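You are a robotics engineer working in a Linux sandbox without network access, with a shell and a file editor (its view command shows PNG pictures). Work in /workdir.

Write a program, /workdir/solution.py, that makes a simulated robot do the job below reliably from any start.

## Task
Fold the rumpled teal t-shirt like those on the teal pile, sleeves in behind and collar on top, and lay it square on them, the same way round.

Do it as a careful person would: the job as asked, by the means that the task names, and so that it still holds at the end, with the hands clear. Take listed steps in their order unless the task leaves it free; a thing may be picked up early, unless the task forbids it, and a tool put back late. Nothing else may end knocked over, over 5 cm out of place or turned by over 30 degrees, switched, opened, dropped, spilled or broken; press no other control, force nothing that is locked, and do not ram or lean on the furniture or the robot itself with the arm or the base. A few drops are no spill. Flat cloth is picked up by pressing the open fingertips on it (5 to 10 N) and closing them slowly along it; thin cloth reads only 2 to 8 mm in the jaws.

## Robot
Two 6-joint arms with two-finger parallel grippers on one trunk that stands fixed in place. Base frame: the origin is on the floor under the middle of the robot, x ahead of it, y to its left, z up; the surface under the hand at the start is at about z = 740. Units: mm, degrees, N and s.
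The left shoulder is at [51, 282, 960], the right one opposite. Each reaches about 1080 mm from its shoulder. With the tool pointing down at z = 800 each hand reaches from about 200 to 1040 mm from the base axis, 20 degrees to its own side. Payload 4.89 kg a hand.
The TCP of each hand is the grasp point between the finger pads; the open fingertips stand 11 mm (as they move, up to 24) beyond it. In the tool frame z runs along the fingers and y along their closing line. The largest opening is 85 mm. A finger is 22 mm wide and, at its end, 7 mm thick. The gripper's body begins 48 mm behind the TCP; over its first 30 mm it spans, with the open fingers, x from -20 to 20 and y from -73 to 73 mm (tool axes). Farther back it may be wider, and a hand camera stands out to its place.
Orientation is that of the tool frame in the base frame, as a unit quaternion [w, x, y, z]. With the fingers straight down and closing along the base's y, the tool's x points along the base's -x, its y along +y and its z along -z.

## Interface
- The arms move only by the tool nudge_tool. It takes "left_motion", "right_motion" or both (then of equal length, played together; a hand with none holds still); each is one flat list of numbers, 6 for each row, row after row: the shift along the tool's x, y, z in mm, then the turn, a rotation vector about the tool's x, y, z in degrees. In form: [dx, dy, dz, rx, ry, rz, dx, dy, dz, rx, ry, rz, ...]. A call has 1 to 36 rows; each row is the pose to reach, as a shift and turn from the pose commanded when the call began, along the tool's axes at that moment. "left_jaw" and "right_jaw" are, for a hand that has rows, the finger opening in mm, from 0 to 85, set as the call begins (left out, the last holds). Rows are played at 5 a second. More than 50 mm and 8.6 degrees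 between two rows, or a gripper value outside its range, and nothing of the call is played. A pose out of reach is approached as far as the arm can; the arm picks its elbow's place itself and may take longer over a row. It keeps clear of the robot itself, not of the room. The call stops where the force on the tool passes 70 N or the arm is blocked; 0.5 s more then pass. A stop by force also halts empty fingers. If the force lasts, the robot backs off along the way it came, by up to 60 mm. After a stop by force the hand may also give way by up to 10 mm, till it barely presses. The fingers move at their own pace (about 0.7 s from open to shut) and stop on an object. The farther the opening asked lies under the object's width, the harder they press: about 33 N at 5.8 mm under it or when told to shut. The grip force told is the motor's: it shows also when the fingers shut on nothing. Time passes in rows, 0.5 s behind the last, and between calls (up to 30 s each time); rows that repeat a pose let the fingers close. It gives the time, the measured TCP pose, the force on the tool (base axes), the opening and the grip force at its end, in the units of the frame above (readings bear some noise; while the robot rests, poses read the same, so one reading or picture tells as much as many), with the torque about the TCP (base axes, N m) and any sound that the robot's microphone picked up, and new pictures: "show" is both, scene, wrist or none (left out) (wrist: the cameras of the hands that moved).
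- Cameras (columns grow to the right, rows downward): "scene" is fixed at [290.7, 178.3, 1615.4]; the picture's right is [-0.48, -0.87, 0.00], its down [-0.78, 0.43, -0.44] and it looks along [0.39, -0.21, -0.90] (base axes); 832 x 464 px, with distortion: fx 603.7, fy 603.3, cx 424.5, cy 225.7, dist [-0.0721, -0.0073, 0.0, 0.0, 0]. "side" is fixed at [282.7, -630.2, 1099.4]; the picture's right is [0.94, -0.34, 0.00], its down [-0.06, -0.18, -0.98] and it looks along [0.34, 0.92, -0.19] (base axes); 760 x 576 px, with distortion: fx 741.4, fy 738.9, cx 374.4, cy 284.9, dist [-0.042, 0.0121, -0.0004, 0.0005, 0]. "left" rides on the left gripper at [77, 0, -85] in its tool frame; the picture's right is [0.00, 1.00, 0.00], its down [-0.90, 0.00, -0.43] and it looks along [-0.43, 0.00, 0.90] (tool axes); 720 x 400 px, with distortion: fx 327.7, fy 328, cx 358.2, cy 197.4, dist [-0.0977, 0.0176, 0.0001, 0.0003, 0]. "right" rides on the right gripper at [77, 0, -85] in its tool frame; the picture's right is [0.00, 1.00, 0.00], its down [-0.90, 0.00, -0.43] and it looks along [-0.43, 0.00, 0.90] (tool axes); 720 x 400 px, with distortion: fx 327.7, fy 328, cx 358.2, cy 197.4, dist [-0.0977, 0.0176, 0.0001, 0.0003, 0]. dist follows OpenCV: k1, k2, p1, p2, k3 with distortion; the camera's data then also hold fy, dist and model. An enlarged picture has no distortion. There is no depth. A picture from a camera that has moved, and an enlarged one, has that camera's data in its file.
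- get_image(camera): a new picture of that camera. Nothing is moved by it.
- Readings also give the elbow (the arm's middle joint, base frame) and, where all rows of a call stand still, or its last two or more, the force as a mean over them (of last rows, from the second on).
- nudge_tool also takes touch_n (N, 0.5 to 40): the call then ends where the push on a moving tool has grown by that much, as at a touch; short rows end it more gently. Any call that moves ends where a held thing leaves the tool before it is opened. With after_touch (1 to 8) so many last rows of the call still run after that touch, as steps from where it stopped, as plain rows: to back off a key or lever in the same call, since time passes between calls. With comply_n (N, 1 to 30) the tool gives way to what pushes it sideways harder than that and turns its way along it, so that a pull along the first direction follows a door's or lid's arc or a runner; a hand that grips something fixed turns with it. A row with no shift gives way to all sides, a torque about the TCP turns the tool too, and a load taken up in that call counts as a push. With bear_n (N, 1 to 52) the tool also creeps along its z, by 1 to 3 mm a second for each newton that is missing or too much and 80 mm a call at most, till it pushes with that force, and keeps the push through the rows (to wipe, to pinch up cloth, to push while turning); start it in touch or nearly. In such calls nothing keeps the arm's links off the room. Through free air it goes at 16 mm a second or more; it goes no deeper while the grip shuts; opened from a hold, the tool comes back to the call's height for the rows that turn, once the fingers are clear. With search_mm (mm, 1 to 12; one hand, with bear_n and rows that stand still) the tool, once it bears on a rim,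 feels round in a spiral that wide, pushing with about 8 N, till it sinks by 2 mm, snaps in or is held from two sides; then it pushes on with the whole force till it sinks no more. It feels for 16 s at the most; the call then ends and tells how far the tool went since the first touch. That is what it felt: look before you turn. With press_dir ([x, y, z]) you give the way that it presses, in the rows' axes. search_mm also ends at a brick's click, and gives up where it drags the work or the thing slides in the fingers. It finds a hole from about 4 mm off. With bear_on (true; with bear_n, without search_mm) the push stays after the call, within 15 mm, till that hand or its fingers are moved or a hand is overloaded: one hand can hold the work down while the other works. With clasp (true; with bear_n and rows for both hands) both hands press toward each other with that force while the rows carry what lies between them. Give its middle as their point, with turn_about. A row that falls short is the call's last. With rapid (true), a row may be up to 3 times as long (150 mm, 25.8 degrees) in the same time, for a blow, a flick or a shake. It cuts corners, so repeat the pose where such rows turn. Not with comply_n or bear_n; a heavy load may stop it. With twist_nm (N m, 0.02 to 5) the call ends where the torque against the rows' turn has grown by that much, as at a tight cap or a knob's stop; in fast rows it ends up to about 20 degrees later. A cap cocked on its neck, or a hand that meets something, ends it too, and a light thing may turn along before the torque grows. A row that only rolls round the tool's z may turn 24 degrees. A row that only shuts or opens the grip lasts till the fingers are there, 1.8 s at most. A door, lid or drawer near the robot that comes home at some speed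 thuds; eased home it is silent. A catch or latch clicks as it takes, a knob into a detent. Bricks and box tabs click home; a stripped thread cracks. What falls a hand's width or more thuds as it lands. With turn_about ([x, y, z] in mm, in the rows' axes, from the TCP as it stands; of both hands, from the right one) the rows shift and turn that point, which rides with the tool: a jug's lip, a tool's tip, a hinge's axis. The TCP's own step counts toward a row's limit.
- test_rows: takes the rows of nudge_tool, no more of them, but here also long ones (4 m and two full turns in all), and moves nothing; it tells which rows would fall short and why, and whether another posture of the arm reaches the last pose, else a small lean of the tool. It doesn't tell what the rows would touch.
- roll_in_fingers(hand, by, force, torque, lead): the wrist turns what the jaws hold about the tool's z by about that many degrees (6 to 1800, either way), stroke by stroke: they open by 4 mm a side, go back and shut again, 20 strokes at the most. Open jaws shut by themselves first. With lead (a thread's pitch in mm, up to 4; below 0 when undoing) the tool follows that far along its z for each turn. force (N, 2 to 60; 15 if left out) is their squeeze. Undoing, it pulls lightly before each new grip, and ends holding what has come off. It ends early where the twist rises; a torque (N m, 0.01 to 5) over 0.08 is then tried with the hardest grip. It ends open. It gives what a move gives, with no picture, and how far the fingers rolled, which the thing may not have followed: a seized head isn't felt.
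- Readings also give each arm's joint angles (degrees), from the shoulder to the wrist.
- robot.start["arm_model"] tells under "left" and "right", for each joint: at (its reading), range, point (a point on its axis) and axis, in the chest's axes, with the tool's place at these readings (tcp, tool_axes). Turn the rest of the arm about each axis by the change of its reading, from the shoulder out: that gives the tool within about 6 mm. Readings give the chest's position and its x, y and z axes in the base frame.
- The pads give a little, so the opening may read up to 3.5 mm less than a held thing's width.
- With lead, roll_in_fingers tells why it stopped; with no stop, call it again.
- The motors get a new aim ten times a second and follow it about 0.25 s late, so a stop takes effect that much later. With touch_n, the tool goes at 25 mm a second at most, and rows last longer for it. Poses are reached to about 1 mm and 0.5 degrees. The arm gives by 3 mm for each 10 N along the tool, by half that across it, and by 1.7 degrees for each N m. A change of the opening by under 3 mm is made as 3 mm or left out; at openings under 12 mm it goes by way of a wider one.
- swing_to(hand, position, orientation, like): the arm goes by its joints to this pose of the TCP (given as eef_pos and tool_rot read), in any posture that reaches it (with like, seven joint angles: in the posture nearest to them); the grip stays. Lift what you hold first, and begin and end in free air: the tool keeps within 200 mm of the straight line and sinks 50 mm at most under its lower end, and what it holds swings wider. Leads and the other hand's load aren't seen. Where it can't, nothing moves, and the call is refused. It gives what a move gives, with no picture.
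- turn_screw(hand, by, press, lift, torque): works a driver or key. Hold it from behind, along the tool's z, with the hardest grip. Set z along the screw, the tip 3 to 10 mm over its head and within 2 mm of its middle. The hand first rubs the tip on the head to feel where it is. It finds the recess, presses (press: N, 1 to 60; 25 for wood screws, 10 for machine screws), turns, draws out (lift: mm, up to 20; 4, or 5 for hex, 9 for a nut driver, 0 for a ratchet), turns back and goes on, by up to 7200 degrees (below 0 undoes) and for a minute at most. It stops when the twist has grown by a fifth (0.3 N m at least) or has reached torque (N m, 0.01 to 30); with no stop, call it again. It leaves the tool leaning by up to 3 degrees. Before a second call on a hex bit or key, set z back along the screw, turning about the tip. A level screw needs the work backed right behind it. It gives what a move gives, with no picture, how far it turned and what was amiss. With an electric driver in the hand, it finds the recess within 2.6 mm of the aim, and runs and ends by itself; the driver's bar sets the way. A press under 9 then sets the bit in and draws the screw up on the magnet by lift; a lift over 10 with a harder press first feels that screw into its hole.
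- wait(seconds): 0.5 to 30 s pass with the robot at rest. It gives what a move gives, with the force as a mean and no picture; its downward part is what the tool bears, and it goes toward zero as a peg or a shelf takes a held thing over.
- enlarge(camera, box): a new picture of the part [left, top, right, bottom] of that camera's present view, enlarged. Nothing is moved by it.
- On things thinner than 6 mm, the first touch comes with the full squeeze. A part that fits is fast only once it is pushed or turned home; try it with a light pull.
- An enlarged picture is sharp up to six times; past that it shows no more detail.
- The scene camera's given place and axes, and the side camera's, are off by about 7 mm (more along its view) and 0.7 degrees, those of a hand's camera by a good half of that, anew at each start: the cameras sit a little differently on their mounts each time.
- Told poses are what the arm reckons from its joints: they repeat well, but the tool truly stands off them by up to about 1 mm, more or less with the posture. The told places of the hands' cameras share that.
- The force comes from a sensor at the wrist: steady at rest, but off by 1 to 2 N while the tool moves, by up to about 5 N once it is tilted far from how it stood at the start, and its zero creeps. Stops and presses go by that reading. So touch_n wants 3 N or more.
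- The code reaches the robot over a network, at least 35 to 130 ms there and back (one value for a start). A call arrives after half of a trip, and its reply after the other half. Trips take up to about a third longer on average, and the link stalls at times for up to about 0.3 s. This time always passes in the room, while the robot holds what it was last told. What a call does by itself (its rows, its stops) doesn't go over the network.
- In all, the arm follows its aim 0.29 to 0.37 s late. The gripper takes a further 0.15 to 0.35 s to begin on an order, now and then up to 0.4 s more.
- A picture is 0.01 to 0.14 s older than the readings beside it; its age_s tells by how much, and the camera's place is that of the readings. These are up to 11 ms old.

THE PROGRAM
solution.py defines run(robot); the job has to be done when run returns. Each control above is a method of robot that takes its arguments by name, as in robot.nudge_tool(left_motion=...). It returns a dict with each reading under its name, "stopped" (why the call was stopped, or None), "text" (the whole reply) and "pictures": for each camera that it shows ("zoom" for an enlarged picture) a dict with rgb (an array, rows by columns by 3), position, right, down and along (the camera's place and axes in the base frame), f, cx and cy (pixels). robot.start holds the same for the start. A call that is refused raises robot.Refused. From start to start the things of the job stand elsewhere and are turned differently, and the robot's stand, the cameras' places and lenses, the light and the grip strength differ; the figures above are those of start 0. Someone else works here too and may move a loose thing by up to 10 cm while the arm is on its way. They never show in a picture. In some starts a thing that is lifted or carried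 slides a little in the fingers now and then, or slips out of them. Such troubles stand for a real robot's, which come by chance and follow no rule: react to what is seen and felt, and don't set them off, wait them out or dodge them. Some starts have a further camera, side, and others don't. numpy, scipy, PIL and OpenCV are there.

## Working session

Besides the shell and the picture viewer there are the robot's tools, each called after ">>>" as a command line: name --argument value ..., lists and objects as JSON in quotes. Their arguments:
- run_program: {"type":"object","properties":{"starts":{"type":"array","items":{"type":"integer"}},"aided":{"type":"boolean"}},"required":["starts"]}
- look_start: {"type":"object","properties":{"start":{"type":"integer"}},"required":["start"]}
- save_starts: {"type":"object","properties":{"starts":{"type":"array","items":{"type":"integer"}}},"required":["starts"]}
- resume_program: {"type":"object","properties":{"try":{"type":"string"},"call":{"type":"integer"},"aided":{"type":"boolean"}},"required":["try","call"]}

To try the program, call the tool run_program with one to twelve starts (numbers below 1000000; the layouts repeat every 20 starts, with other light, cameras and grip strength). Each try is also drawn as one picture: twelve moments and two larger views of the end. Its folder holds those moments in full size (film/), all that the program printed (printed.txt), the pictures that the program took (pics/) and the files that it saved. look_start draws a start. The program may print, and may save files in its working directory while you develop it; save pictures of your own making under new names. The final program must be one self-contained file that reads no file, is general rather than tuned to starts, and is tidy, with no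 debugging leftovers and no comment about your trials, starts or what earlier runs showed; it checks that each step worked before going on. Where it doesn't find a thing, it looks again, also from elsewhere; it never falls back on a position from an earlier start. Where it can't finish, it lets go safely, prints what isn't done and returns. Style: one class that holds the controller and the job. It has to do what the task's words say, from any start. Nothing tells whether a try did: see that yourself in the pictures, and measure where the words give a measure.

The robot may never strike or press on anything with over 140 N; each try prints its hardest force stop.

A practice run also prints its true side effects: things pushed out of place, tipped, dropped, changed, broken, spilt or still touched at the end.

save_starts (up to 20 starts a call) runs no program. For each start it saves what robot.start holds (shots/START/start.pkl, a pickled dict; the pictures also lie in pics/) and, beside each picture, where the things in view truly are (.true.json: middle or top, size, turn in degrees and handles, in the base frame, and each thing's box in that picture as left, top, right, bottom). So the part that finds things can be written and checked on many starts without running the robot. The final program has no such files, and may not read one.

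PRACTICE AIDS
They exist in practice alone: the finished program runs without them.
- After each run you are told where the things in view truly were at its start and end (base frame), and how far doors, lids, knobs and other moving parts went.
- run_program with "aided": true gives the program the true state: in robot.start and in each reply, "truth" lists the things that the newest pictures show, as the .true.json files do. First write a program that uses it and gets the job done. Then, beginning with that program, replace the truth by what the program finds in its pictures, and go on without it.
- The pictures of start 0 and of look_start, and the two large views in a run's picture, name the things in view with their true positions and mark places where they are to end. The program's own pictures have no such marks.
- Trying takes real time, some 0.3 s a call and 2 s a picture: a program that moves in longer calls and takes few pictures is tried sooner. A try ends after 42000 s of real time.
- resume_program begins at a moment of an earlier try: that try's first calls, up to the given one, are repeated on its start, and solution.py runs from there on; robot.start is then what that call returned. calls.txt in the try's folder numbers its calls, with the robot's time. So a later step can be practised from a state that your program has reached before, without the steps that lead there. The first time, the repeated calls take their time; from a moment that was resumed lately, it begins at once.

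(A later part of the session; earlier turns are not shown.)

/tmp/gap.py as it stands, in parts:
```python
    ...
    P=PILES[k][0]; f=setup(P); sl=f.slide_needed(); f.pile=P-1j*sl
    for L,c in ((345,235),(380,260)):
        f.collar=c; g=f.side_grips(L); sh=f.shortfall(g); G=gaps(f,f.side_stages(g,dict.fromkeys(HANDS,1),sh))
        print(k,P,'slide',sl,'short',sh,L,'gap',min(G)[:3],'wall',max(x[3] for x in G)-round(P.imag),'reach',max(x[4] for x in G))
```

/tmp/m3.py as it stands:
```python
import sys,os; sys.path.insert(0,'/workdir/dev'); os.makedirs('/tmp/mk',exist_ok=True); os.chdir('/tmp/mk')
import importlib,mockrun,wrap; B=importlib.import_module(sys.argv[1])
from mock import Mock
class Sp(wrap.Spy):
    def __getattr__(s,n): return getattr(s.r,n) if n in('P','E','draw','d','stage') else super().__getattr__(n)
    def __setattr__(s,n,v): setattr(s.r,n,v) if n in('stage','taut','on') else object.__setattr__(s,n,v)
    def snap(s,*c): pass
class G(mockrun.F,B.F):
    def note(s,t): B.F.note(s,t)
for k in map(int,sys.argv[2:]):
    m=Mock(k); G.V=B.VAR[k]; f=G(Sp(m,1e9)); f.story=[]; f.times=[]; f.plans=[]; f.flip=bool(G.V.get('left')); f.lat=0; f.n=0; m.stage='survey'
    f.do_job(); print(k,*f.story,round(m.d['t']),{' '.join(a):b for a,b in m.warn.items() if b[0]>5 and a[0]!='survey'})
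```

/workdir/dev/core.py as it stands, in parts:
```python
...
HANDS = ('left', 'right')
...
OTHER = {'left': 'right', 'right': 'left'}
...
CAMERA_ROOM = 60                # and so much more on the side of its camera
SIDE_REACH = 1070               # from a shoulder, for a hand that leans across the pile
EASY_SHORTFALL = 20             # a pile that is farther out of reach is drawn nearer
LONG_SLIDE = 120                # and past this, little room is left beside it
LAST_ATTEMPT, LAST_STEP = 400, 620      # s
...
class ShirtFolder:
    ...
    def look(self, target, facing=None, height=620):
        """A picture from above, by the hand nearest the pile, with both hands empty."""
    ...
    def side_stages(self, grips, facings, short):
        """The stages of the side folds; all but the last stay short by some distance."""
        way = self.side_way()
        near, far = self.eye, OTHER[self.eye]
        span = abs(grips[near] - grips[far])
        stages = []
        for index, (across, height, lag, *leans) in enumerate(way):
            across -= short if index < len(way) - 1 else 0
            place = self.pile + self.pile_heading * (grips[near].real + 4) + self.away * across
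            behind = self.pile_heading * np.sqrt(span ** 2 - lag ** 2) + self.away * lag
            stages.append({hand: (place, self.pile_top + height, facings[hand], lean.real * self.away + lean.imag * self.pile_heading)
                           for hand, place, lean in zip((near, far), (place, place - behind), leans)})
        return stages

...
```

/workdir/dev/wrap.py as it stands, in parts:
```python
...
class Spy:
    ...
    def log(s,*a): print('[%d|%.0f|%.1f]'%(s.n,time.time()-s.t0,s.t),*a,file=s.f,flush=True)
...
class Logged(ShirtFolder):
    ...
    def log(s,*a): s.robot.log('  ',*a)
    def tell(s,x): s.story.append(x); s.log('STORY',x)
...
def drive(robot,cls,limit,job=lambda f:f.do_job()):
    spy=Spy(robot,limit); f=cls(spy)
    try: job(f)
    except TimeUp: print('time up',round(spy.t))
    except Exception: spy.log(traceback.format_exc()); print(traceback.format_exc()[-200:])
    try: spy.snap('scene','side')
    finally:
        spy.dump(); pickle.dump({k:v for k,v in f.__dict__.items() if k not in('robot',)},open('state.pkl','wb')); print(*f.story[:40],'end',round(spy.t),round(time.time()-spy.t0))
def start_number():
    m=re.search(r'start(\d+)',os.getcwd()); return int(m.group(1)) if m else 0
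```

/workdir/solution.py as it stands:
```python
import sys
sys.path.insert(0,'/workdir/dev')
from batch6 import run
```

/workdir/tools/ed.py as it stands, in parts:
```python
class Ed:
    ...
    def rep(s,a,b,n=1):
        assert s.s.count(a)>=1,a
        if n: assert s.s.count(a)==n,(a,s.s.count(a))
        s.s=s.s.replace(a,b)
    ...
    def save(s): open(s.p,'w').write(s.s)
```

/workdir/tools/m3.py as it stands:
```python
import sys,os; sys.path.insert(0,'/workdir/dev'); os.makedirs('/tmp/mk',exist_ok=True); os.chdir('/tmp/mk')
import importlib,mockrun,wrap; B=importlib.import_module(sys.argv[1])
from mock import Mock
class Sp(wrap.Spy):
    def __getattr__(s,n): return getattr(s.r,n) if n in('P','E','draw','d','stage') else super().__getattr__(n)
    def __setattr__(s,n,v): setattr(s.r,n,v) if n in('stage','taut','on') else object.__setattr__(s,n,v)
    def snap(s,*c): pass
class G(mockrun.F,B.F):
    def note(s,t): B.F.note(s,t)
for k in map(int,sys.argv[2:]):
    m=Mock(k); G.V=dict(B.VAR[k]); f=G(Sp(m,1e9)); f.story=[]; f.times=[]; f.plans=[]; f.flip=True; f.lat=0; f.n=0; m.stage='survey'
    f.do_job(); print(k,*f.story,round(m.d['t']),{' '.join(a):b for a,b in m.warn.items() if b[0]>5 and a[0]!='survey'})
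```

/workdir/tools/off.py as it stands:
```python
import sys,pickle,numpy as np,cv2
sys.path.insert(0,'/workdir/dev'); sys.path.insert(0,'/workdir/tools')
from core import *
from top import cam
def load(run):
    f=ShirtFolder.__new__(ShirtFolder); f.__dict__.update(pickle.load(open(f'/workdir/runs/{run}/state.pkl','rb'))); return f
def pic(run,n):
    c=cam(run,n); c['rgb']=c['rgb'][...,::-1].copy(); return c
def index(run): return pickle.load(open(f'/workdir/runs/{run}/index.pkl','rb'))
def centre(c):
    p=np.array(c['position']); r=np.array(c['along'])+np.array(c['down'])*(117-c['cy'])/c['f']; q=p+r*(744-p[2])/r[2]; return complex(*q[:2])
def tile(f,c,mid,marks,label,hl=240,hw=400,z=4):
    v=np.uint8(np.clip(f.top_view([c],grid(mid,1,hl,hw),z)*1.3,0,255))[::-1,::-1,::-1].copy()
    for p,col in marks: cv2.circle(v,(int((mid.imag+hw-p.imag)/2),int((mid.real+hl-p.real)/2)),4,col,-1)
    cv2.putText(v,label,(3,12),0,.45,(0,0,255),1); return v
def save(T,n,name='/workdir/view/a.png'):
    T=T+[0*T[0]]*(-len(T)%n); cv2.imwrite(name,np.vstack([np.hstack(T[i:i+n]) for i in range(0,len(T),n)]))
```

```bash
cd /workdir; cat dev/mock.py; cat dev/mockrun.py; ls runs; nproc
```

```text
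"""Kinematic stand-in with a flat-picture renderer: catches program errors, reach and clearance trouble."""
import sys,pickle,json,numpy as np,cv2
from scipy.spatial.transform import Rotation as Rot
H=('left','right'); BASE={'left':np.array([60.,420,960]),'right':np.array([60.,-420,960])}; SG={'left':-1,'right':1}
PILES={k:(650+386j,1) for k in (0,5,7,8,9,18,19)}
PILES.update({2:(450+386j,1),4:(550+386j,1),10:(800+386j,1),14:(800+436j,1),15:(800+436j,1),16:(700+436j,1),17:(750+436j,1),13:(750+486j,1),6:(700+536j,1),3:(750+586j,1),11:(750+586j,1),1:(600+736j,1),12:(850-250j,np.exp(-.25j*np.pi))})
def links(h,p,R):
    z=R[:,2]; W=p-242*z; d=W-BASE[h]; r=np.hypot(d[0],d[1])
    psi=np.arctan2(d[1],d[0])-SG[h]*np.arcsin(min(1,134/r)); n=np.array([-np.sin(psi),np.cos(psi),0]); u=np.array([np.cos(psi),np.sin(psi),0])
    a5=np.cross(z,n); a5/=np.linalg.norm(a5); W2=W-100*a5; W1=W2-SG[h]*134*n; v=W1-BASE[h]; D=np.linalg.norm(v)
    al=np.arctan2(v[2],v@u)+np.arccos(np.clip((425**2+D*D-392**2)/(2*425*D),-1,1)); E=BASE[h]+425*(np.cos(al)*u+np.array([0,0,np.sin(al)]))
    i=SG[h]*138*n; cam=p+R@[77,0,-85]
    roll=np.degrees(np.arctan2(a5@R[:,1],-a5@R[:,0]))
    return dict(reach=D,roll=roll,caps=[(BASE[h]+i,E+i,55),(E+i,E,55),(E,W1,45),(W1-SG[h]*15*n,W2,46),(W2,W,46),(W+0*z,p-75*z,45),(p-63*z-45*R[:,1],p-63*z+45*R[:,1],20),(p-100*z,cam,22),(p-48*z,p+15*z,10)])
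def pts(L): return np.array([np.r_[a+(b-a)*t,r] for a,b,r in L['caps'] for t in np.linspace(0,1,7)])
TEAL=(55,105,103)
SHIRT=np.array([0+246j,430+240j,400+285j,545+345j,625+238j,685+80j,668+40j]); SHIRT=np.r_[SHIRT,np.conj(SHIRT[::-1])]
class Mock:
    Refused=ValueError; verbose=True
    def __init__(s,k):
        s.k=k; s.start=pickle.load(open(f'/workdir/shots/{k}/start.pkl','rb')); s.d={a:b for a,b in s.start.items() if a!='pictures'}; s.d['t']=0
        s.P,s.E=PILES[k]; s.slid=0; s.on=None; s.scene=s.start['pictures']['scene']; s.drawn=None; s.warn={}; s.stage=''; s.pics=[]
        T=[t for t in json.load(open(f'/workdir/shots/{k}/pics/000_scene.true.json'))['things'] if t['name']=='teal t-shirt'][0]
        c=complex(*T['centre'][:2]); s.draw([c+np.exp(1j*np.arange(9)*.7)*np.array([130,100,140,110,150,100,140,120,135])],(c+20*s.E,s.E))
        s.cmd={h:s.pose(h) for h in H}
    def px(s,p): q=(np.asarray(p)-s.P)/s.E; return np.stack([(q.imag+1500)/2,(q.real+900)/2],-1)
    def poly(s,p,c): cv2.fillPoly(s.tex,[np.int32(np.round(s.px(p)*16))],c,cv2.LINE_AA,4)
    def rect(s,o,e,a0,a1,b0,b1,c): s.poly(o+e*np.array([a0+1j*b0,a1+1j*b0,a1+1j*b1,a0+1j*b1]),c)
    def stamp(s,o,e):
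        W=(205,205,195)
        for b in np.linspace(-86,86,16): s.rect(o,e,-10,10,b-3,b+3,W)
        for b in np.linspace(-66,66,16): s.rect(o,e,-38,-32,b-2,b+2,W)
        s.rect(o,e,25,105,-22,22,W); s.rect(o,e,29,101,-18,18,TEAL); s.rect(o,e,45,85,-3,3,(200,180,60))
    def draw(s,polys,stamp=None):
        s.drawn=(polys,stamp)
        s.tex=np.full((900,1100,3),30,np.uint8); R=lambda *a:s.rect(s.P,s.E,*a)
        R(-250,900,-1290,700,(170,165,155)); R(-190,-30,-1000,-745,(170,140,30)); R(0,110,-1020,-835,(150,60,40)); R(230,420,-1250,-830,(90,90,90))
        for p in polys: s.poly(p,TEAL)
        if stamp: s.stamp(*stamp)
        s.low=s.tex; s.tex=np.zeros_like(s.low)
        Q=s.P+1j*s.E*s.slid; s.poly(Q+s.E*np.array([-178+141j,154+141j,178+80j,164,178-80j,154-141j,-178-141j]),TEAL); s.stamp(Q-(s.on or 85)*s.E,s.E); s.top=s.tex
    def pose(s,h):
        q=s.d[h+'_tool_rot']; return np.array(s.d[h+'_eef_pos'],float),Rot.from_quat([*q[1:],q[0]]).as_matrix()
    def picture(s,h):
        if h=='scene': c={k:np.array(v) for k,v in s.scene.items() if k in('position','right','down','along','f','fy','cx','cy')}; c['dist']=[0]*5; v,u=np.mgrid[:464,:832]
        else: p,R=s.pose(h); c=dict(position=p+R@[77,0,-85],right=R@[0,1,0],down=R@[-.903,0,-.43],along=R@[-.43,0,.903],f=328.,fy=328.,cx=358.,cy=197.,dist=[0,0,0,0,0]); v,u=np.mgrid[:400,:720]
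        ray=((u-c['cx'])/c['f'])[...,None]*c['right']+((v-c['cy'])/c['f'])[...,None]*c['down']+c['along']; out=[]
        for z,tex in ((742,s.low),(777,s.top)):
            t=(z-c['position'][2])/np.minimum(ray[...,2],-1e-3); q=np.float32(s.px(c['position'][0]+t*ray[...,0]+1j*(c['position'][1]+t*ray[...,1])))
            out.append(cv2.remap(tex,q[...,0],q[...,1],cv2.INTER_LINEAR))
        c['rgb']=np.where(out[1][...,1:2]>60,out[1],out[0]); s.pics.append(c); return c
    def note(s,what,v):
        key=(s.stage,what)
        if round(float(v))>s.warn.get(key,(0,))[0]: s.warn[key]=(round(float(v)),)+tuple(int(x) for h in H for x in s.now[h][0]-[s.P.real,s.P.imag,740]) if s.verbose else (round(float(v)),)
    def check(s,poses):
        Q={}; s.now=poses
        for h in H:
            L=links(h,*poses[h]); Q[h]=q=pts(L)
            if L['reach']>812: s.note(h+' reach',L['reach']-812)
            if L['reach']<200: s.note(h+' near',200-L['reach'])
            if abs(L['roll'])>172: s.note(h+' roll',abs(L['roll']))
            loc=(q[:,0]+1j*q[:,1]-s.P)/s.E
            for nm,v in (('wall',(loc.imag+q[:,3]+29*(np.arange(len(q))//7==3)).max()-234),('backwall',(loc.real+q[:,3]).max()-465),('table',(745-q[:-7,2]+q[:-7,3])[loc.real[:-7]>-280].max(initial=-1)),
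                 *[(nm,(q[:,3]+15-np.hypot(np.maximum(abs(loc-c)-r,0),np.maximum(q[:,2]-740-z,0))).max()) for nm,c,r,z in(('orange',80-856j,17,102),('spray',80-986j,22,130),('blower',-981j,28,130))],
                 ('stand',(q[:,3]+15-np.linalg.norm(np.maximum([234-loc.real,loc.imag+840,q[:,2]-1006],0),axis=0)).max())):
                if v>0: s.note(h+' '+nm,v)
        up=15*(np.arange(63)<7); D=np.linalg.norm(Q['left'][:,None,:3]-Q['right'][None,:,:3],axis=2)-(Q['left'][:,3]+up)[:,None]-(Q['right'][:,3]+up)[None]; g=D.min()
        if g<45: i,j=np.unravel_index(D.argmin(),D.shape); s.note('arms%d-%d'%(i//7,j//7),45-g)
    def nudge_tool(s,**k):
        rows={h:np.reshape(k[h+'_motion'],(-1,6)) for h in H if h+'_motion' in k}; n=len(next(iter(rows.values()))); assert 1<=n<=36 and all(len(r)==n for r in rows.values())
        m=3 if k.get('rapid') else 1; cur=dict(s.cmd); s.d['stopped']=None
        for i in range(n):
            for h,r in rows.items():
                p0,R0=s.cmd[h]; p=p0+R0@r[i,:3]; R=R0@Rot.from_rotvec(r[i,3:],degrees=True).as_matrix()
                if np.linalg.norm(p-cur[h][0])>50*m or np.degrees(Rot.from_matrix(cur[h][1].T@R).magnitude())>8.6*m: s.note('ROW TOO LONG',np.degrees(Rot.from_matrix(cur[h][1].T@R).magnitude()))
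                cur[h]=(p,R)
                if k.get('touch_n')==4:
                    q=(complex(*p[:2])-s.P)/s.E; z=803 if abs(q.real)<180 and abs(q.imag)<140 else 764
                    if p[2]<z: p[2]=z; s.d['stopped']='touch'
            s.check(cur)
            for h in rows:
                p=cur[h][0]; q=(complex(*p[:2])-s.P)/s.E-1j*s.slid
                if s.d[h+'_grip_width']>84 and p[2]<775 and abs(q.real)<100 and s.stage=='slide':
                    if 0<q.imag<165: s.slid-=165-q.imag
                    if -155<q.imag<0: s.slid+=155+q.imag
            if s.d['stopped']: break
        s.cmd=cur; s.d['t']+=n*.2+.65
        for h in rows:
            p,R=cur[h]; q=Rot.from_matrix(R).as_quat(); s.d[h+'_eef_pos']=p.round(1).tolist(); s.d[h+'_tool_rot']=[q[3],*q[:3]]
            s.d[h+'_contact_force']=[0,0,8 if p[2]<(815 if s.stage=='frompile' else 770) else 0]
            if h+'_jaw' in k:
                if k[h+'_jaw']==0: s.d['t']+=1.6/len(rows)
                s.d[h+'_grip_width']=max(k[h+'_jaw'],2)
        line=cur['left'][0]-cur['right'][0]; sp=np.linalg.norm(line)
        if getattr(s,'taut',None) and min(cur[h][0][2] for h in H)>1000:
            T=max(sp-s.taut,0)*.2*line/sp; s.d['left_contact_force']=(-T).tolist(); s.d['right_contact_force']=T.tolist()
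        if s.stage=='slide': s.draw(*s.drawn)
        return dict(s.d,pictures={h:s.picture(h) for h in rows} if k.get('show') else {})
    def before_picture(s): pass
    def get_image(s,camera): s.before_picture(); return {'pictures':{camera:s.picture(camera)}}
import sys,traceback,numpy as np
sys.path.insert(0,'/workdir/dev')
import core
from core import *
from mock import Mock,SHIRT
class F(ShirtFolder):
    k=0; again=0
    def stage(s,n): s.robot.stage=n; s.times.append((n,round(s.robot.d['t'])))
    def note(s,t):
        print('  trouble',s.robot.stage,t); s.n+=1; assert s.n<3
    def take_heap(s): s.stage('heap'); return super().take_heap()
    def take_tail(s): s.stage('tail'); s.k=0; return super().take_tail()
    def take_from_pile(s): s.stage('frompile'); s.robot.on=None; return super().take_from_pile()
    def lay_out(s):
        s.k+=1; s.stage('lay%d'%s.k); s.robot.taut=(780,700,480)[min(s.k,3)-1]; return super().lay_out()
    def plan(s,*a):
        o,h=super().plan(*a); m=s.robot; s.plans.append((m.stage,complex(np.round((o-m.P)/m.E)),round(np.angle(h/m.E,deg=True))))
        if m.stage=='tail': m.draw([o+h*np.array([-490,-410-60j,-100-50j,-100+50j,-410+60j])])
        if m.stage=='lay1':
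            l=s.lat*SIDE[s.holders()[0]]; m.draw([o+h*np.array([90+1j*l,280+1j*l+130j,280+230j,400+230j,400-230j,280-230j,280+1j*l-130j])])
        if m.stage=='lay2': m.draw([o+h*np.array([30+246j,30-246j,400-240j,400+240j])])
        if m.stage=='half':
            L=s.pile_length; hem=o+h*(L/2+18-685)
            P=SHIRT.copy(); P=np.where(P.real<667-L,667-L+1j*P.imag,P); m.taut=370
            m.draw([hem+h*P],(hem+h*439,h)); R=s.room(hem+h*P); s.plans.append(('room',int(R.min()),int(s.off_pile(hem+h*np.linspace(P,np.roll(P,1),9)+s.slide_needed()*s.away).min())))
        return o,h
    def lay(s,o,h,way,span):
        m=s.robot
        if m.stage.startswith('lay3'):
            end=np.mean([s.stop_of(x)[0] for x in HANDS]); e=h*np.sign(way[0][0]-way[-1][0]); hem=end-e*685
            P=SHIRT.copy(); P=np.where(P.real<240,240+1j*P.imag,P); rev=(e/h).real>0
            m.draw([hem+e*P],None if s.flip and not rev else (hem+e*439,e))
            if rev: s.stage('lay3r')
        super().lay(o,h,way,span)
    def fold_in_half(s,*a): s.stage('half'); return super().fold_in_half(*a)
    def slide_pile(s,d): s.stage('slide'); s.plans.append(('slide',round(d))); super().slide_pile(d); s.stage('after')
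    def fold_onto_pile(s,*a):
        s.stage('pile'); super().fold_onto_pile(*a); s.robot.on=53; s.robot.draw([]); s.stage('end')
    def inspect(s):
        o=super().inspect()
        if s.again: s.again=0; return o+['again']
        return o
def go(k,flip=False,lat=0,again=0):
    m=Mock(k); f=F(m); f.times=[]; f.plans=[]; f.flip=flip; f.lat=lat; f.n=0; f.setbacks=1-int(flip); f.again=again
    try: f.stage('survey'); f.do_job()
    except Exception: print(traceback.format_exc()[-400:])
    print(k,m.P,round(m.d['t']),round(m.slid),*['%s %s %s'%(p+('',))[:3] for p in f.plans if p[0] not in('lay2','lay3','len')]); print('   warn',*['%s %s'%(' '.join(a),str(b).replace(' ','')) for a,b in m.warn.items() if b[0]>5 and a[0]!='survey'],flush=True)
    return m,f
if __name__=='__main__':
    for k in map(int,sys.argv[1:]): m,f=go(k,False,170); go(k,True,-170)
    print(f.times)
002_start4
003_start4
004_start0
004_start18
004_start19
004_start20
004_start25
004_start27
004_start28
004_start29
004_start5
004_start7
004_start8
004_start9
005_start0
006_start5
007_start40
007_start41
007_start42
007_start43
007_start46
007_start50
007_start52
007_start54
008_start0
008_start10
008_start16
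008_start17
008_start18
008_start19
008_start2
008_start4
008_start5
008_start7
008_start8
008_start9
009_start60
009_start61
009_start62
009_start63
009_start65
009_start66
009_start67
009_start68
009_start70
009_start73
009_start74
009_start77
010_start80
010_start81
010_start82
010_start84
010_start85
010_start86
010_start87
010_start88
010_start90
010_start93
010_start94
010_start97
011_start100
011_start101
011_start102
011_start103
011_start105
011_start106
011_start107
011_start108
011_start110
011_start113
011_start114
011_start117
012_start120
012_start121
012_start122
012_start123
012_start124
012_start125
012_start126
012_start127
012_start128
012_start130
012_start133
012_start137
2
```

```bash
cd /workdir; cat tools/ed.py tools/finals.py tools/ends.py tools/vs.py tools/lg.py; cat runs/012_start124/printed.txt; ls runs/012_start124 | head -30
```

```text
class Ed:
    def __init__(s,p): s.p=p; s.s=open(p).read()
    def rep(s,a,b,n=1):
        assert s.s.count(a)>=1,a
        if n: assert s.s.count(a)==n,(a,s.s.count(a))
        s.s=s.s.replace(a,b)
    def between(s,a,b,new):
        i=s.s.index(a); j=s.s.index(b,i) if b else len(s.s)
        s.s=s.s[:i]+new+s.s[j:]
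    def save(s): open(s.p,'w').write(s.s)
import sys,re,glob,numpy as np
def C(s): return complex(s.strip('()'))
for d in sorted(sum((glob.glob('/workdir/runs/'+a) for a in sys.argv[1:]),[])):
    T=None; on=False; H=None
    for l in open(d+'/log.txt'):
        m=re.match(r'\[(\d+)\|(\d+)\|([\d.]+)\]\s*(.*)',l)
        if not m: continue
        t=m[4]; w=t.split()
        loc=lambda q,z=0:'%d,%d'%(lambda v:(round(v.real),round(v.imag)))((complex(*q[:2])-P)/E)+(',%d'%(q[2]-778) if z else '')
        if w[0]=='TRUTH':
            T=eval(t[t.index('{'):])
            if on and H and H[0][2]>1200 and T['centre'][2]>900:
                print(d[23:],'  hang L',loc(H[0],1),'R',loc(H[1],1),'hem',*[loc(q,1) for q in T['own_corners'][:2]],'sl',*[loc(q,1) for q in T['own_corners'][2:]],'neck',loc(T['neck'],1),'mid',loc(T['centre'],1),'cor',*[loc(q,1) for q in T['corners']]); on=False
        elif w[:2]==['pile','seen']: P,E=(C(w[2]),np.exp(1j*np.radians(float(w[3]))))
        elif t.startswith('STORY w'): on=True
        elif t.startswith('half fold'): hf=w[5:]
        elif ' L[' in t: H=[eval(x) for x in re.findall(r'[LR](\[[^]]*\])',t)]
        elif w[0] in('OFFSET','LAY'): print(d[23:],w[0][0],w[1] if w[0]=='LAY' else '',' '.join(loc(q) for q in T['corners']),'neck',loc(T['neck']),'hem',*[loc(q) for q in T['own_corners'][:2]],'sl',*[loc(q) for q in T['own_corners'][2:]],'top',T.get('top_z'),*hf[:2])
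"""ends.py batch [ids] : top views of the pile at each inspection"""
import sys,glob,re
sys.path.insert(0,'/workdir/tools')
from off import *
def inspections(run):
    pile=None; out=[]; truth=None
    for l in open(f'/workdir/runs/{run}/log.txt'):
        m=re.match(r'\[(\d+)\|(\d+)\|([\d.]+)\]\s*(.*)',l)
        if not m: continue
        w=m[4].split()
        if w[0]=='TRUTH': truth=eval(m[4][m[4].index('{'):])
        if w[:2]==['pile','seen']: pile=(complex(w[2].strip('()')),turn(float(w[3])))
        if w[0]=='OFFSET': out.append((int(m[1]),pile,m[4],truth))
    return out
def view(f,run,n):
    c=pic(run,n); c['rgb']=c['rgb'][:FINGER_ROW]; r=np.array(c['right']); e=f.eye_error*unit(1j*complex(*r[:2])); c['position']=np.array(c['position'])-[e.real,e.imag,0]; return c
if __name__=='__main__':
  T=[]
  for d in sorted(glob.glob(f'/workdir/runs/{sys.argv[1]}_*')):
    run=d.split('/')[-1]; f=load(run)
    if len(sys.argv)>2 and run[9:] not in sys.argv[2:]: continue
    for n,(P,E),t,truth in inspections(run):
        v=f.top_view([view(f,run,n)],grid(P,E,250,210),f.pile_top+18)
        v=np.uint8(np.clip(v*1.5,0,255))[::-1,::-1,::-1].copy(); k=1.1; v=cv2.resize(v,None,fx=2*k,fy=2*k,interpolation=cv2.INTER_CUBIC)
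        cv2.rectangle(v,(int((210-141)*k),int((250-178)*k)),(int((210+141)*k),int((250+178)*k)),(0,0,255),1)
        if truth:
            for q in truth['corners']: z=(complex(*q[:2])-P)/E; cv2.circle(v,(int((210-z.imag)*k),int((250-z.real)*k)),3,(0,255,255),-1)
        cv2.putText(v,run[9:]+' '+t[7:60],(3,14),0,.5,(0,0,255),1); T.append(v)
  save(T,4)
"""vs.py run first last cams cols w : sheet of logged pictures"""
import sys,pickle,os
sys.path.insert(0,'/workdir/tools')
from sheet import sheet
def pick(run,a,b,cams):
    idx=pickle.load(open(f'/workdir/runs/{run}/index.pkl','rb'))
    return [(f'/workdir/runs/{run}/{n}',f'{run[4:]} {n[1:-4]} {w[:24]}') for n,w,t,c in idx if a<=int(n[1:4])<=b and n[5:-4] in cams]
if __name__=='__main__':
    run,a,b,cams,cols,w=sys.argv[1:7]; L=pick(run,int(a),int(b),cams.split(','))
    sheet([f for f,_ in L],sys.argv[7] if len(sys.argv)>7 else '/workdir/view/a.png',int(cols),int(w),[l for _,l in L]); print(len(L))
import sys,re
run=sys.argv[1]; a,b=int(sys.argv[2]),int(sys.argv[3]); 
for l in open(f'/workdir/runs/{run}/log.txt'):
    m=re.match(r'\[(\d+)\|(\d+)\|([\d.]+)\](.*)',l)
    if not m: print(l.rstrip()[:200]); continue
    if not a<=int(m[1])<=b: continue
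    t=m[4]
    if 'TRUTH' in t:
        if len(sys.argv)>4:
            d=eval(t[t.index('{'):]); print(m[1],'   T',[[round(v) for v in c] for c in d['own_corners']],[round(v) for v in d['neck']],d.get('lies_open'))
        continue
    t=re.sub(r'take_\w+|fold_in_half|fold_onto_pile',lambda k:k[0].split('_')[-1],t).replace(', ',',').replace('','')
    print(m[1],m[3],t.strip()[:230])
Setback: again
time up 201
heap tail T763 T616 hem T453 down half T407 L377 pile w8.8/7.3 d l15 d off(1+17j)/5/0.92 t198 !again frompile end 201 10307
calls.pkl
calls.txt
film
film.png
index.pkl
log.txt
pics
printed.txt
solution.py
state.pkl
v001_left.jpg
v001_right.jpg
v002_left.jpg
v002_right.jpg
v003_left.jpg
v003_right.jpg
v005_left.jpg
v013_left.jpg
v015_left.jpg
v017_left.jpg
v019_left.jpg
v025_side.jpg
v026_scene.jpg
v027_right.jpg
v028_right.jpg
v037_side.jpg
v038_scene.jpg
v040_side.jpg
v041_scene.jpg
v043_left.jpg
```

```bash
cd /workdir; python3 tools/finals.py '012_*' 2>&1 | tail -20
```

```text
126   hang L 130,-133,500 R -123,-183,506 hem 110,-189,129 85,-169,456 sl 39,-196,330 16,-144,29 neck 160,-153,374 mid -5,-155,337 cor 175,-131,449 -141,-83,164 -144,-175,499 174,-172,298
126 L d 153,-125 138,123 -150,123 -157,-116 neck 154,-5 hem 105,-1 78,-91 sl 30,40 9,-84 top 840.0 length 337
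127   hang L 127,-124,502 R -125,-170,506 hem 124,-168,168 117,-160,386 sl -6,-152,460 -10,-132,33 neck 155,-139,363 mid -13,-143,347 cor 177,-123,439 -146,-95,215 -145,-183,450 118,-189,168
127 L d 145,-131 157,115 -149,117 -168,-118 neck 155,5 hem 122,60 109,-15 sl -17,-96 -21,-62 top 836.0 length 343
127 L l15 143,-130 140,137 -162,97 -165,-116 neck 152,6 hem 130,73 108,-13 sl -15,-93 18,-76 top 834.0 length 343
127 L d 144,-130 149,127 -166,106 -165,-116 neck 154,5 hem 135,54 108,-12 sl -14,-92 10,-80 top 831.0 length 343
128   hang L 80,-120,502 R -145,-172,503 hem 76,-164,97 51,-146,465 sl 41,-155,328 34,-110,21 neck 171,-126,361 mid -17,-137,329 cor 193,-100,433 -159,-58,166 -167,-172,498 189,-143,288
128 L d 159,-116 163,123 -165,108 -178,-121 neck 168,5 hem 66,-40 46,-94 sl 32,41 32,-99 top 844.0 length 374
128 L drop 163,-105 156,135 -158,105 -176,-122 neck 165,6 hem 85,-44 48,-92 sl 37,49 68,-87 top 831.0 length 374
128 L d 153,-120 172,113 -176,111 -175,-120 neck 170,5 hem 56,-44 50,-89 sl 35,47 33,-94 top 841.0 length 374
133   hang L 77,-121,501 R -142,-168,502 hem 87,-174,98 108,-143,454 sl 57,-157,381 61,-139,24 neck 175,-113,359 mid 1,-140,331 cor 196,-140,302 185,-75,427 -144,-75,138 -142,-177,443
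133 L d 160,-111 159,132 -155,106 -159,-124 neck 170,15 hem 69,-36 93,-76 sl 76,37 57,-87 top 846.0 length 375
133 L l15 160,-113 169,112 -167,95 -158,-121 neck 171,13 hem 72,-54 95,-78 sl 79,40 55,-116 top 835.0 length 375
133 L d 160,-110 165,114 -169,106 -158,-121 neck 170,16 hem 55,-43 96,-75 sl 76,40 42,-108 top 846.0 length 375
133 O  160,-110 166,116 -170,107 -162,-131 neck 171,17 hem 55,-43 95,-74 sl 76,41 42,-108 top 845.0 length 375
137   hang L 117,-126,501 R -131,-172,500 hem -57,-205,51 -25,-167,267 sl 86,-163,322 23,-147,27 neck 167,-150,368 mid -33,-147,313 cor 187,-123,441 -165,-83,191 -185,-173,159 179,-171,292
137 L d 156,-126 115,138 -167,102 -161,-119 neck 147,9 hem -62,-130 -32,83 sl 70,53 29,-78 top 863.0 length 345
137 L drop 155,-128 152,117 -170,98 -161,-121 neck 160,3 hem -59,-135 -40,85 sl 74,54 54,-97 top 858.0 length 345
137 L d 155,-125 126,125 -174,109 -159,-120 neck 151,9 hem -64,-102 -41,72 sl 72,54 15,-90 top 861.0 length 345
137 O  149,-144 126,129 -174,111 -155,-128 neck 152,11 hem -64,-101 -41,73 sl 72,54 14,-89 top 862.0 length 345
```

```bash
cd /workdir; python3 tools/ends.py 012; for d in runs/012_*; do echo $d; tail -1 $d/printed.txt; done
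```

```text
runs/012_start120
heap tail T816 T732 hem T462 down half T346 L357 pile w9.5/9.9 d l4 d end 200 10355
runs/012_start121
heap tail T785 T736 hem T458 down half T422 slide-225 L341 pile w6.1/8.0 slide228 !stopped in row 2 (left hand) !the left hand fell short heap tail end 253 10418
runs/012_start122
heap tail T790 T714 hem T458 down half T384 L361 pile w6.6/7.3 d drop d off(12-7j)/-1/0.93 t192 !again frompile tail end 204 10519
runs/012_start123
heap tail T807 T736 hem T476 down half T345 slide-150 L350 pile w12.0/7.9 d slide150 !the left hand fell short heap tail end 240 10319
runs/012_start124
heap tail T763 T616 hem T453 down half T407 L377 pile w8.8/7.3 d l15 d off(1+17j)/5/0.92 t198 !again frompile end 201 10307
runs/012_start125
heap tail T774 tail T771 T652 hem T463 down half T387 L354 pile w7.6/7.6 end 213 10436
runs/012_start126
heap tail T788 T762 hem T449 down half T378 slide-70 L337 pile w7.6/14.4 d slide67 !the left hand fell short heap tail end 254 10353
runs/012_start127
heap tail T809 T735 hem T486 down half T355 L342 pile w7.3/11.2 d l15 d !stopped in row 9 (left hand) heap frompile end 227 10376
runs/012_start128
heap tail T810 T738 hem T486 down half T370 L374 pile w8.1/8.7 d drop d !stopped in row 9 (left hand) heap frompile tail end 220 10579
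runs/012_start130
heap tail !the left hand fell short !the left hand fell short T778 hem T356 down !the shirt lies out of reach heap tail T779 T755 !the shirt did not open out heap tail end 235 10311
runs/012_start133
heap tail T783 T705 hem T473 down half T378 slide-45 L374 pile w7.2/7.2 d l15 d off(15+10j)/4/0.87 end 222 10311
runs/012_start137
heap tail T806 T724 hem T482 down half T402 L345 pile w5.9/9.0 d drop d off(-3+9j)/5/0.91 t202 !again frompile tail end 217 10482
```

View /workdir/view/a.png

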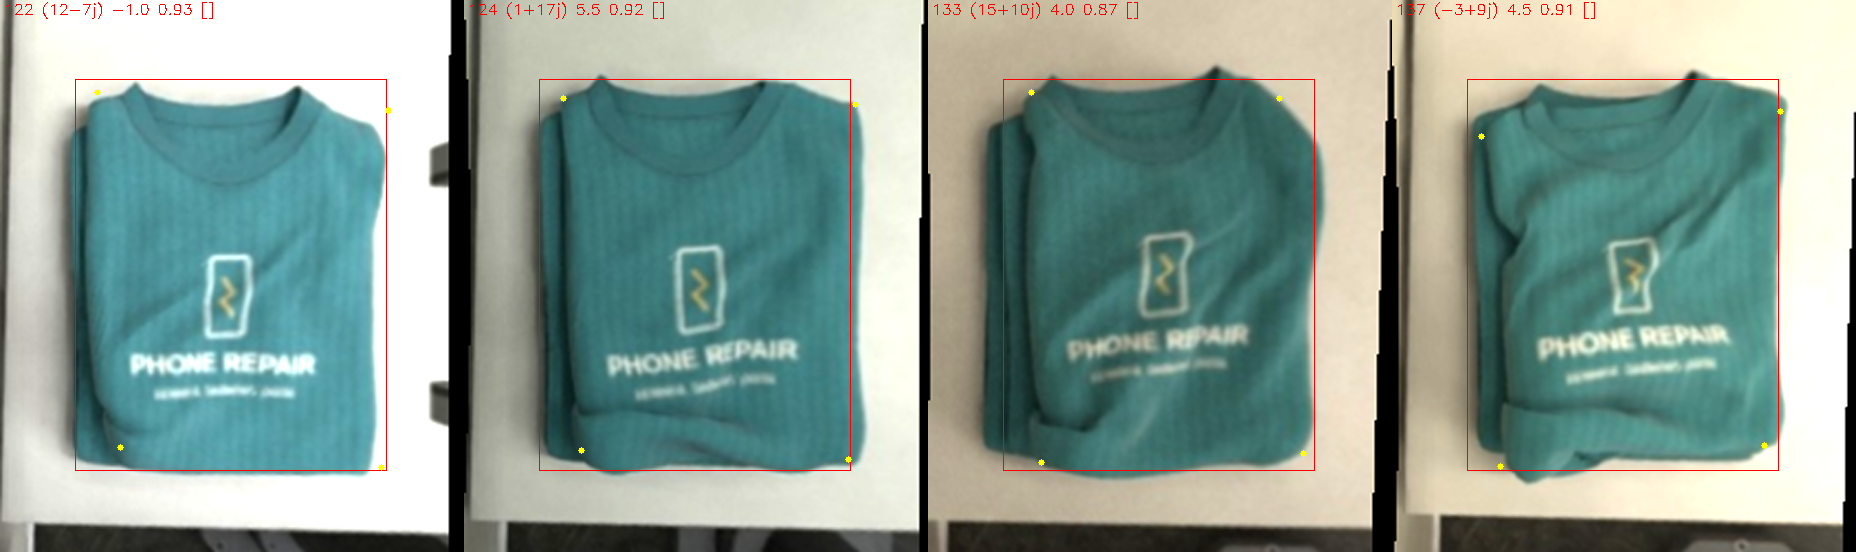

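```bash
cd /workdir; cp dev/core.py /tmp/core_pre7.py; cat > /tmp/e1.py <<'E'
import sys; sys.path.insert(0,'/workdir/tools')
from ed import Ed
e=Ed('/workdir/dev/core.py')
e.rep("LONG_SLIDE = 120 ","LONG_SLIDE = 200 ")
e.rep('''            behind = self.pile_heading * np.sqrt(span ** 2 - lag ** 2) + self.away * lag
''','''            behind = self.pile_heading * np.sqrt(span ** 2 - lag ** 2) + self.away * lag
            # Hands that hold close together keep their wrists apart.
            leans[1] += 1j * max(WRIST_ROOM - span, 0) / 4 * (leans[1].imag > 0)
''')
e.rep("SIDE_REACH = 1070 ","WRIST_ROOM = 220                # between two grips, for hands that lean alike\nSIDE_REACH = 1070 ")
e.save()
e=Ed('/workdir/dev/mock.py')
e.rep("s.d[h+'_grip_width']=max(k[h+'_jaw'],2)","s.d[h+'_grip_width']=max(k[h+'_jaw'],getattr(s,'thick',7))")
e.save()
E
python3 /tmp/e1.py; sed -i 's/for L,c in ((345,235),(380,260)):/for L,c,re in ((345,235,0),(380,260,0),(345,235,35),(380,240,35)):/; s/g=f.side_grips(L); sh=/g=f.side_grips(L); g["left"]-=re; sh=/; s/,L,.gap./,L,round(abs(g["left"]-g["right"])),"gap"/' /tmp/gap.py; python3 /tmp/gap.py
```

```text
0 (650+386j) slide 0 short 0 345 238 gap (80, '3-5', np.float64(4.75)) wall 206 reach 785
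0 (650+386j) slide 0 short 0 380 228 gap (71, '3-5', np.float64(4.75)) wall 205 reach 776
0 (650+386j) slide 0 short 0 345 203 gap (58, '3-5', np.float64(4.5)) wall 204 reach 785
0 (650+386j) slide 0 short 0 380 192 gap (52, '3-5', np.float64(4.5)) wall 203 reach 776
2 (450+386j) slide 0 short 0 345 238 gap (69, '0-7', np.float64(1.5)) wall 195 reach 701
2 (450+386j) slide 0 short 0 380 228 gap (61, '0-7', np.float64(4.5)) wall 193 reach 696
2 (450+386j) slide 0 short 0 345 203 gap (56, '3-5', np.float64(4.25)) wall 192 reach 702
2 (450+386j) slide 0 short 0 380 192 gap (49, '3-5', np.float64(4.25)) wall 189 reach 696
4 (550+386j) slide 0 short 0 345 238 gap (80, '3-5', np.float64(4.75)) wall 201 reach 738
4 (550+386j) slide 0 short 0 380 228 gap (71, '3-5', np.float64(4.75)) wall 200 reach 731
4 (550+386j) slide 0 short 0 345 203 gap (57, '3-5', np.float64(4.5)) wall 199 reach 738
4 (550+386j) slide 0 short 0 380 192 gap (51, '3-5', np.float64(4.25)) wall 198 reach 731
10 (800+386j) slide 0 short 0 345 238 gap (80, '3-5', np.float64(4.75)) wall 210 reach 805
10 (800+386j) slide 0 short 0 380 228 gap (71, '3-5', np.float64(4.75)) wall 209 reach 795
10 (800+386j) slide 0 short 0 345 203 gap (59, '3-5', np.float64(4.75)) wall 209 reach 806
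10 (800+386j) slide 0 short 0 380 192 gap (53, '3-5', np.float64(4.5)) wall 208 reach 796
17 (750+436j) slide 0 short 15 345 238 gap (78, '3-5', np.float64(4.75)) wall 188 reach 805
17 (750+436j) slide 0 short 5 380 228 gap (69, '3-5', np.float64(4.75)) wall 195 reach 803
17 (750+436j) slide 0 short 15 345 203 gap (57, '3-5', np.float64(4.75)) wall 187 reach 805
17 (750+436j) slide 0 short 5 380 192 gap (53, '3-5', np.float64(4.75)) wall 194 reach 804
14 (800+436j) slide 40 short 5 345 238 gap (81, '3-5', np.float64(5.0)) wall 164 reach 809
14 (800+436j) slide 40 short 0 380 228 gap (71, '3-5', np.float64(4.75)) wall 167 reach 803
14 (800+436j) slide 40 short 5 345 203 gap (59, '3-5', np.float64(4.75)) wall 163 reach 810
14 (800+436j) slide 40 short 0 380 192 gap (55, '3-5', np.float64(4.75)) wall 167 reach 804
13 (750+486j) slide 60 short 5 345 238 gap (78, '3-5', np.float64(4.75)) wall 138 reach 805
13 (750+486j) slide 60 short 0 380 228 gap (69, '3-5', np.float64(4.75)) wall 141 reach 799
13 (750+486j) slide 60 short 5 345 203 gap (57, '3-5', np.float64(4.75)) wall 137 reach 805
13 (750+486j) slide 60 short 0 380 192 gap (53, '3-5', np.float64(4.5)) wall 140 reach 800
6 (700+536j) slide 80 short 5 345 238 gap (61, '0-7', np.float64(1.0)) wall 111 reach 803
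6 (700+536j) slide 80 short 0 380 228 gap (67, '3-5', np.float64(4.75)) wall 114 reach 799
6 (700+536j) slide 80 short 5 345 203 gap (55, '3-5', np.float64(4.75)) wall 109 reach 804
6 (700+536j) slide 80 short 0 380 192 gap (48, '3-5', np.float64(4.5)) wall 111 reach 800
3 (750+586j) slide 160 short 5 345 238 gap (78, '3-5', np.float64(4.75)) wall 38 reach 805
3 (750+586j) slide 160 short 0 380 228 gap (69, '3-5', np.float64(4.75)) wall 41 reach 799
3 (750+586j) slide 160 short 5 345 203 gap (57, '3-5', np.float64(4.75)) wall 37 reach 805
3 (750+586j) slide 160 short 0 380 192 gap (53, '3-5', np.float64(4.5)) wall 40 reach 800
1 (600+736j) slide 235 short 0 345 238 gap (59, '0-7', np.float64(0.25)) wall -56 reach 802
1 (600+736j) slide 235 short 0 380 228 gap (66, '3-5', np.float64(4.5)) wall -58 reach 795
1 (600+736j) slide 235 short 0 345 203 gap (53, '3-5', np.float64(4.75)) wall -59 reach 802
1 (600+736j) slide 235 short 0 380 192 gap (45, '3-5', np.float64(4.5)) wall -62 reach 795
```

```bash
cd /workdir; for d in runs/002_* runs/003_* runs/005_* runs/006_*; do echo $d; ls $d | head -12 | tr '\n' ' '; echo; tail -3 $d/printed.txt | cut -c1-200; [ -f $d/log.txt ] && tail -2 $d/log.txt | cut -c1-200; tail -2 $d/calls.txt | cut -c1-200; ls -l --time-style=full-iso $d/solution.py $d/film.png | cut -c30-; done; python3 tools/lg.py 012_start124 88 135 | cut -c1-200
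```

```text
runs/002_start4
calls.txt film.png printed.txt solution.py 
    def log(s,*a): print('[%.0f|%.1f]'%(time.time()-s.t0,s.last['t']),*a,flush=True)
                                                         ~~~~~~^^^^^
KeyError: 't'
1 2.6 s nudge_tool
2 2.6 s get_image
94 1970-01-01 00:00:00.000000000 +0000 runs/002_start4/film.png
90 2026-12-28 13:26:23.331110650 +0000 runs/002_start4/solution.py
runs/003_start4
calls.txt film.png printed.txt solution.py 
[923|16.8] [{'name': 'teal t-shirt', 'centre': [465.0, -39.0, 1186.0], 'corners': [[576.0, 17.0, 924.0], [421.0, 40.0, 890.0], [400.0, -158.0, 1187.0], [443.0, -161.0, 1171.0]], 'top_z': 1426.0, 'own_
[1038|17.9] l p[348.4, 496.0, 1148.7] F[-0.1, 0.3, 0.5] w85.2 r p[498.6, -50.3, 1396.3] F[-0.1, 0.1, -1.7] w8.1 stop=stopped in row 3 (left hand): the arm was blocked (forearm on something outside); t
[1038|17.9] end
12 16.9 s get_image
13 17.9 s nudge_tool
16 1970-01-01 00:00:00.000000000 +0000 runs/003_start4/film.png
90 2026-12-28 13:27:32.523399225 +0000 runs/003_start4/solution.py
runs/005_start0
calls.txt film.png printed.txt solution.py 
begin 2411
end 2421
6 3.3 s get_image
7 3.6 s get_image
00 1970-01-01 00:00:00.000000000 +0000 runs/005_start0/film.png
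68 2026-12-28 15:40:04.423944695 +0000 runs/005_start0/solution.py
runs/006_start5
calls.txt film.png printed.txt solution.py 
begin 2484
end 2492
6 4.0 s get_image
7 4.1 s get_image
85 1970-01-01 00:00:00.000000000 +0000 runs/006_start5/film.png
68 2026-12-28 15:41:15.724142605 +0000 runs/006_start5/solution.py
88 132.8 attempt/fold_to_length/half/pinch/shift L[811,97,766] F[0,0,11] w3.6 R[814,-263,766] F[1,1,9] w3.1
88 132.8 plan (644-44j) 56
89 136.4 attempt/fold_to_length/half/pull_taut L[585,163,1396] F[0,0,-1] w3.1 R[862,-16,1394] F[2,2,-2] w3.1
90 137.3 attempt/fold_to_length/half/pull_taut L[570,174,1400] F[1,0,-2] w3.1 R[873,-27,1401] F[2,3,-2] w3.1
91 138.3 attempt/fold_to_length/half/pull_taut L[557,181,1401] F[2,-2,-2] w3.6 R[886,-36,1401] F[0,4,-2] w3.1
92 139.3 attempt/fold_to_length/half/pull_taut L[546,189,1400] F[7,-4,-2] w3.6 R[896,-43,1401] F[-4,6,-2] w3.1
92 139.3 TAUT 407 ['left','right']
95 144.6 attempt/fold_to_length/half L[548,177,775] F[1,-2,0] w3.6 R[885,-49,773] F[-1,1,0] w3.1
98 146.9 attempt/fold_to_length/half/release L[534,157,840] F[1,-1,-1] w44.7 R[871,-68,839] F[1,0,-1] w44.7
101 149.6 attempt/fold_to_length/bring_pile_near/find_pile_again/see_pile/look L[483,384,1273] F[1,0,-1] w44.7 R[391,-489,1161] F[0,0,0] w44.7
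102 149.6 match (461+382j) 1.5 1.0
102 149.6 pile seen (548+384j) 1.5 1.0
103 151.7 attempt/fold_to_length/measure_shirt/look L[565,11,1278] F[0,-1,-1] w44.7 R[390,-491,1160] F[0,-1,0] w44.7
104 151.7 match (616-90j) 55.0 0.98
104 151.7 half fold at (656-32j) 55 length 377 pile 366 short 0 collar 259
104 151.7 STORY L377
104 151.7 STORY pile
105 154.7 attempt/pinch L[809,-61,823] F[0,0,-1] w80.1 R[681,-246,823] F[0,0,0] w80.9
106 157.1 attempt/pinch L[810,-62,757] F[0,-1,8] w80.9 R[681,-246,757] F[0,0,10] w81.1
107 161.3 attempt/pinch/shift L[811,-63,767] F[1,-1,25] w8.8 R[682,-245,768] F[-3,2,32] w7.3
107 161.3 STORY w8.8/7.3
108 166.4 attempt L[624,260,1283] F[0,0,-2] w8.1 R[405,214,1277] F[2,1,-2] w6.8
111 171.1 attempt L[621,258,820] F[0,-1,0] w8.1 R[395,254,820] F[1,1,0] w6.8
113 171.1 LAY d
114 174.8 attempt L[618,264,1292] F[-1,0,-3] w8.1 R[408,185,1291] F[2,1,-2] w6.8
117 179.1 attempt L[619,258,819] F[1,-1,0] w8.1 R[396,255,820] F[2,1,0] w6.8
119 179.1 LAY l15
120 183.0 attempt L[621,264,1293] F[-1,0,-3] w7.5 R[403,212,1292] F[2,1,-2] w6.8
123 187.5 attempt L[618,259,819] F[1,0,0] w7.5 R[396,255,820] F[1,0,0] w6.8
125 187.5 LAY d
126 190.6 attempt/release L[618,219,877] F[0,-1,0] w34.8 R[381,215,875] F[1,1,-2] w34.8
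129 194.3 attempt/inspect/look L[546,449,1274] F[1,-1,-1] w34.8 R[389,-491,1161] F[0,0,0] w34.8
130 194.3 match (474+374j) 7.0 0.92
130 194.3 OFFSET (1+17j) 5.5 0.92 []
130 194.3 STORY off(1+17j)/5/0.92
131 196.9 attempt/look L[646,386,1034] F[0,-1,0] w34.8 R[390,-491,1159] F[0,-1,0] w34.8
133 198.5 attempt/look L[428,381,1034] F[0,-1,0] w34.8 R[391,-490,1160] F[0,0,0] w34.8
134 198.5 STORY t198
134 198.5 TROUBLE again
```

```bash
cd /workdir; cat > dev/batch7.py <<'E'
from wrap import *
# variants of the side lay
VAR={k:dict(name='ABC'[i%3]) for i,k in enumerate((0,1,2,3,4,5,6,7,8,10,14,16))}
class F(Logged):
    def side_stages(s,*a):
        st=super().side_stages(*a); far=OTHER[s.eye]; v=s.V['name']
        if v=='B':
            for x,d in zip(st,(20,20,20,20,20,8,0)):
                for h in HANDS: x[h]=(x[h][0]+d*s.pile_heading,*x[h][1:])
        if v=='C':
            for x in st[:5]: x[far]=(x[far][0],x[far][1]+15,*x[far][2:])
        return st
    def side_folds(s,*a):
        s.tell(s.V['name']); super().side_folds(*a)
    def close_views(s):
        h=s.pile_heading
        try:
            s.look(s.pile,h,560)
            for along in (110,-110): s.look(s.pile+along*h,h,380)
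        except RuntimeError as t: s.log(t)
    def inspect(s):
        o=super().inspect(); s.close_views(); s.tell('t%d'%s.reading['t'])
        if o: s.tell('faults:'+','.join(x.split()[1] for x in o))
        return o
def run(robot):
    F.V=dict(VAR.get(start_number()%20,VAR[0]))
    drive(robot,F,11500)
E
cat > solution.py <<'E'
import sys
sys.path.insert(0,'/workdir/dev')
from batch7 import run
E
(timeout 560 python3 tools/m3.py batch7 0 1 2 3 4 5 > /tmp/o1 2>&1 &  timeout 560 python3 tools/m3.py batch7 6 7 8 10 14 16 > /tmp/o2 2>&1; wait); cat /tmp/o1 /tmp/o2
```

```text
The shirt lies folded on the pile.
0 heap tail T780 T718 hem T501 down half T387 L375 pile A w7.0/7.0 off(12-4j)/0/0.97 t163 164 {'half arms7-0': (9, -182, -502, 377, 176, -598, 377)}
The shirt lies folded on the pile.
1 heap tail T780 T718 hem T501 down half T387 slide-245 L368 pile B w7.0/7.0 off(4-6j)/0/0.97 t177 slide243 190 {}
The shirt lies folded on the pile.
2 heap tail T780 T718 hem T501 down half T386 L375 pile C w7.0/7.0 off(14-6j)/0/0.98 t161 163 {}
The shirt lies folded on the pile.
3 heap tail T780 T718 hem T500 down half T386 slide-160 L375 pile A w7.0/7.0 off(12-8j)/-1/0.97 t173 slide157 186 {}
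The shirt lies folded on the pile.
4 heap tail T780 T718 hem T501 down half T386 L374 pile B w7.0/7.0 off(12-4j)/0/0.97 t163 164 {}
The shirt lies folded on the pile.
5 heap tail T780 T718 hem T501 down half T386 L378 pile C w7.0/7.0 off(13-4j)/0/0.97 t163 164 {'half arms7-0': (9, -183, -505, 378, 175, -601, 378)}
The shirt lies folded on the pile.
6 heap tail T780 T718 hem T504 down half T387 slide-85 L375 pile A w7.0/7.0 off(12-8j)/-1/0.98 t173 slide82 185 {}
The shirt lies folded on the pile.
7 heap tail T780 T718 hem T504 down half T387 L374 pile B w7.0/7.0 off(15-6j)/0/0.97 t163 164 {}
The shirt lies folded on the pile.
8 heap tail T780 T718 hem T504 down half T387 L374 pile C w7.0/7.0 off(12-6j)/0/0.98 t163 164 {'half arms7-0': (9, -182, -502, 377, 176, -598, 377)}
The shirt lies folded on the pile.
10 heap tail T781 T718 hem T501 down half T385 L374 pile A w7.0/7.0 off(10-6j)/0/0.97 t163 164 {'pile left wall': (7, 68, 118, 348, -145, 61, 348)}
The shirt lies folded on the pile.
14 heap tail T780 T718 hem T504 down half T387 slide-55 L374 pile B w7.0/7.0 off(10-6j)/0/0.98 t172 slide53 184 {}
The shirt lies folded on the pile.
16 heap tail T780 T718 hem T504 down half T386 L374 pile C w7.0/7.0 off(12-4j)/0/0.97 t163 164 {}
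```

```bash
cd /workdir; sed -i 's/11500/10200/' dev/batch7.py; cp dev/core.py dev/core_b7.py
```

```text
(no output)
```

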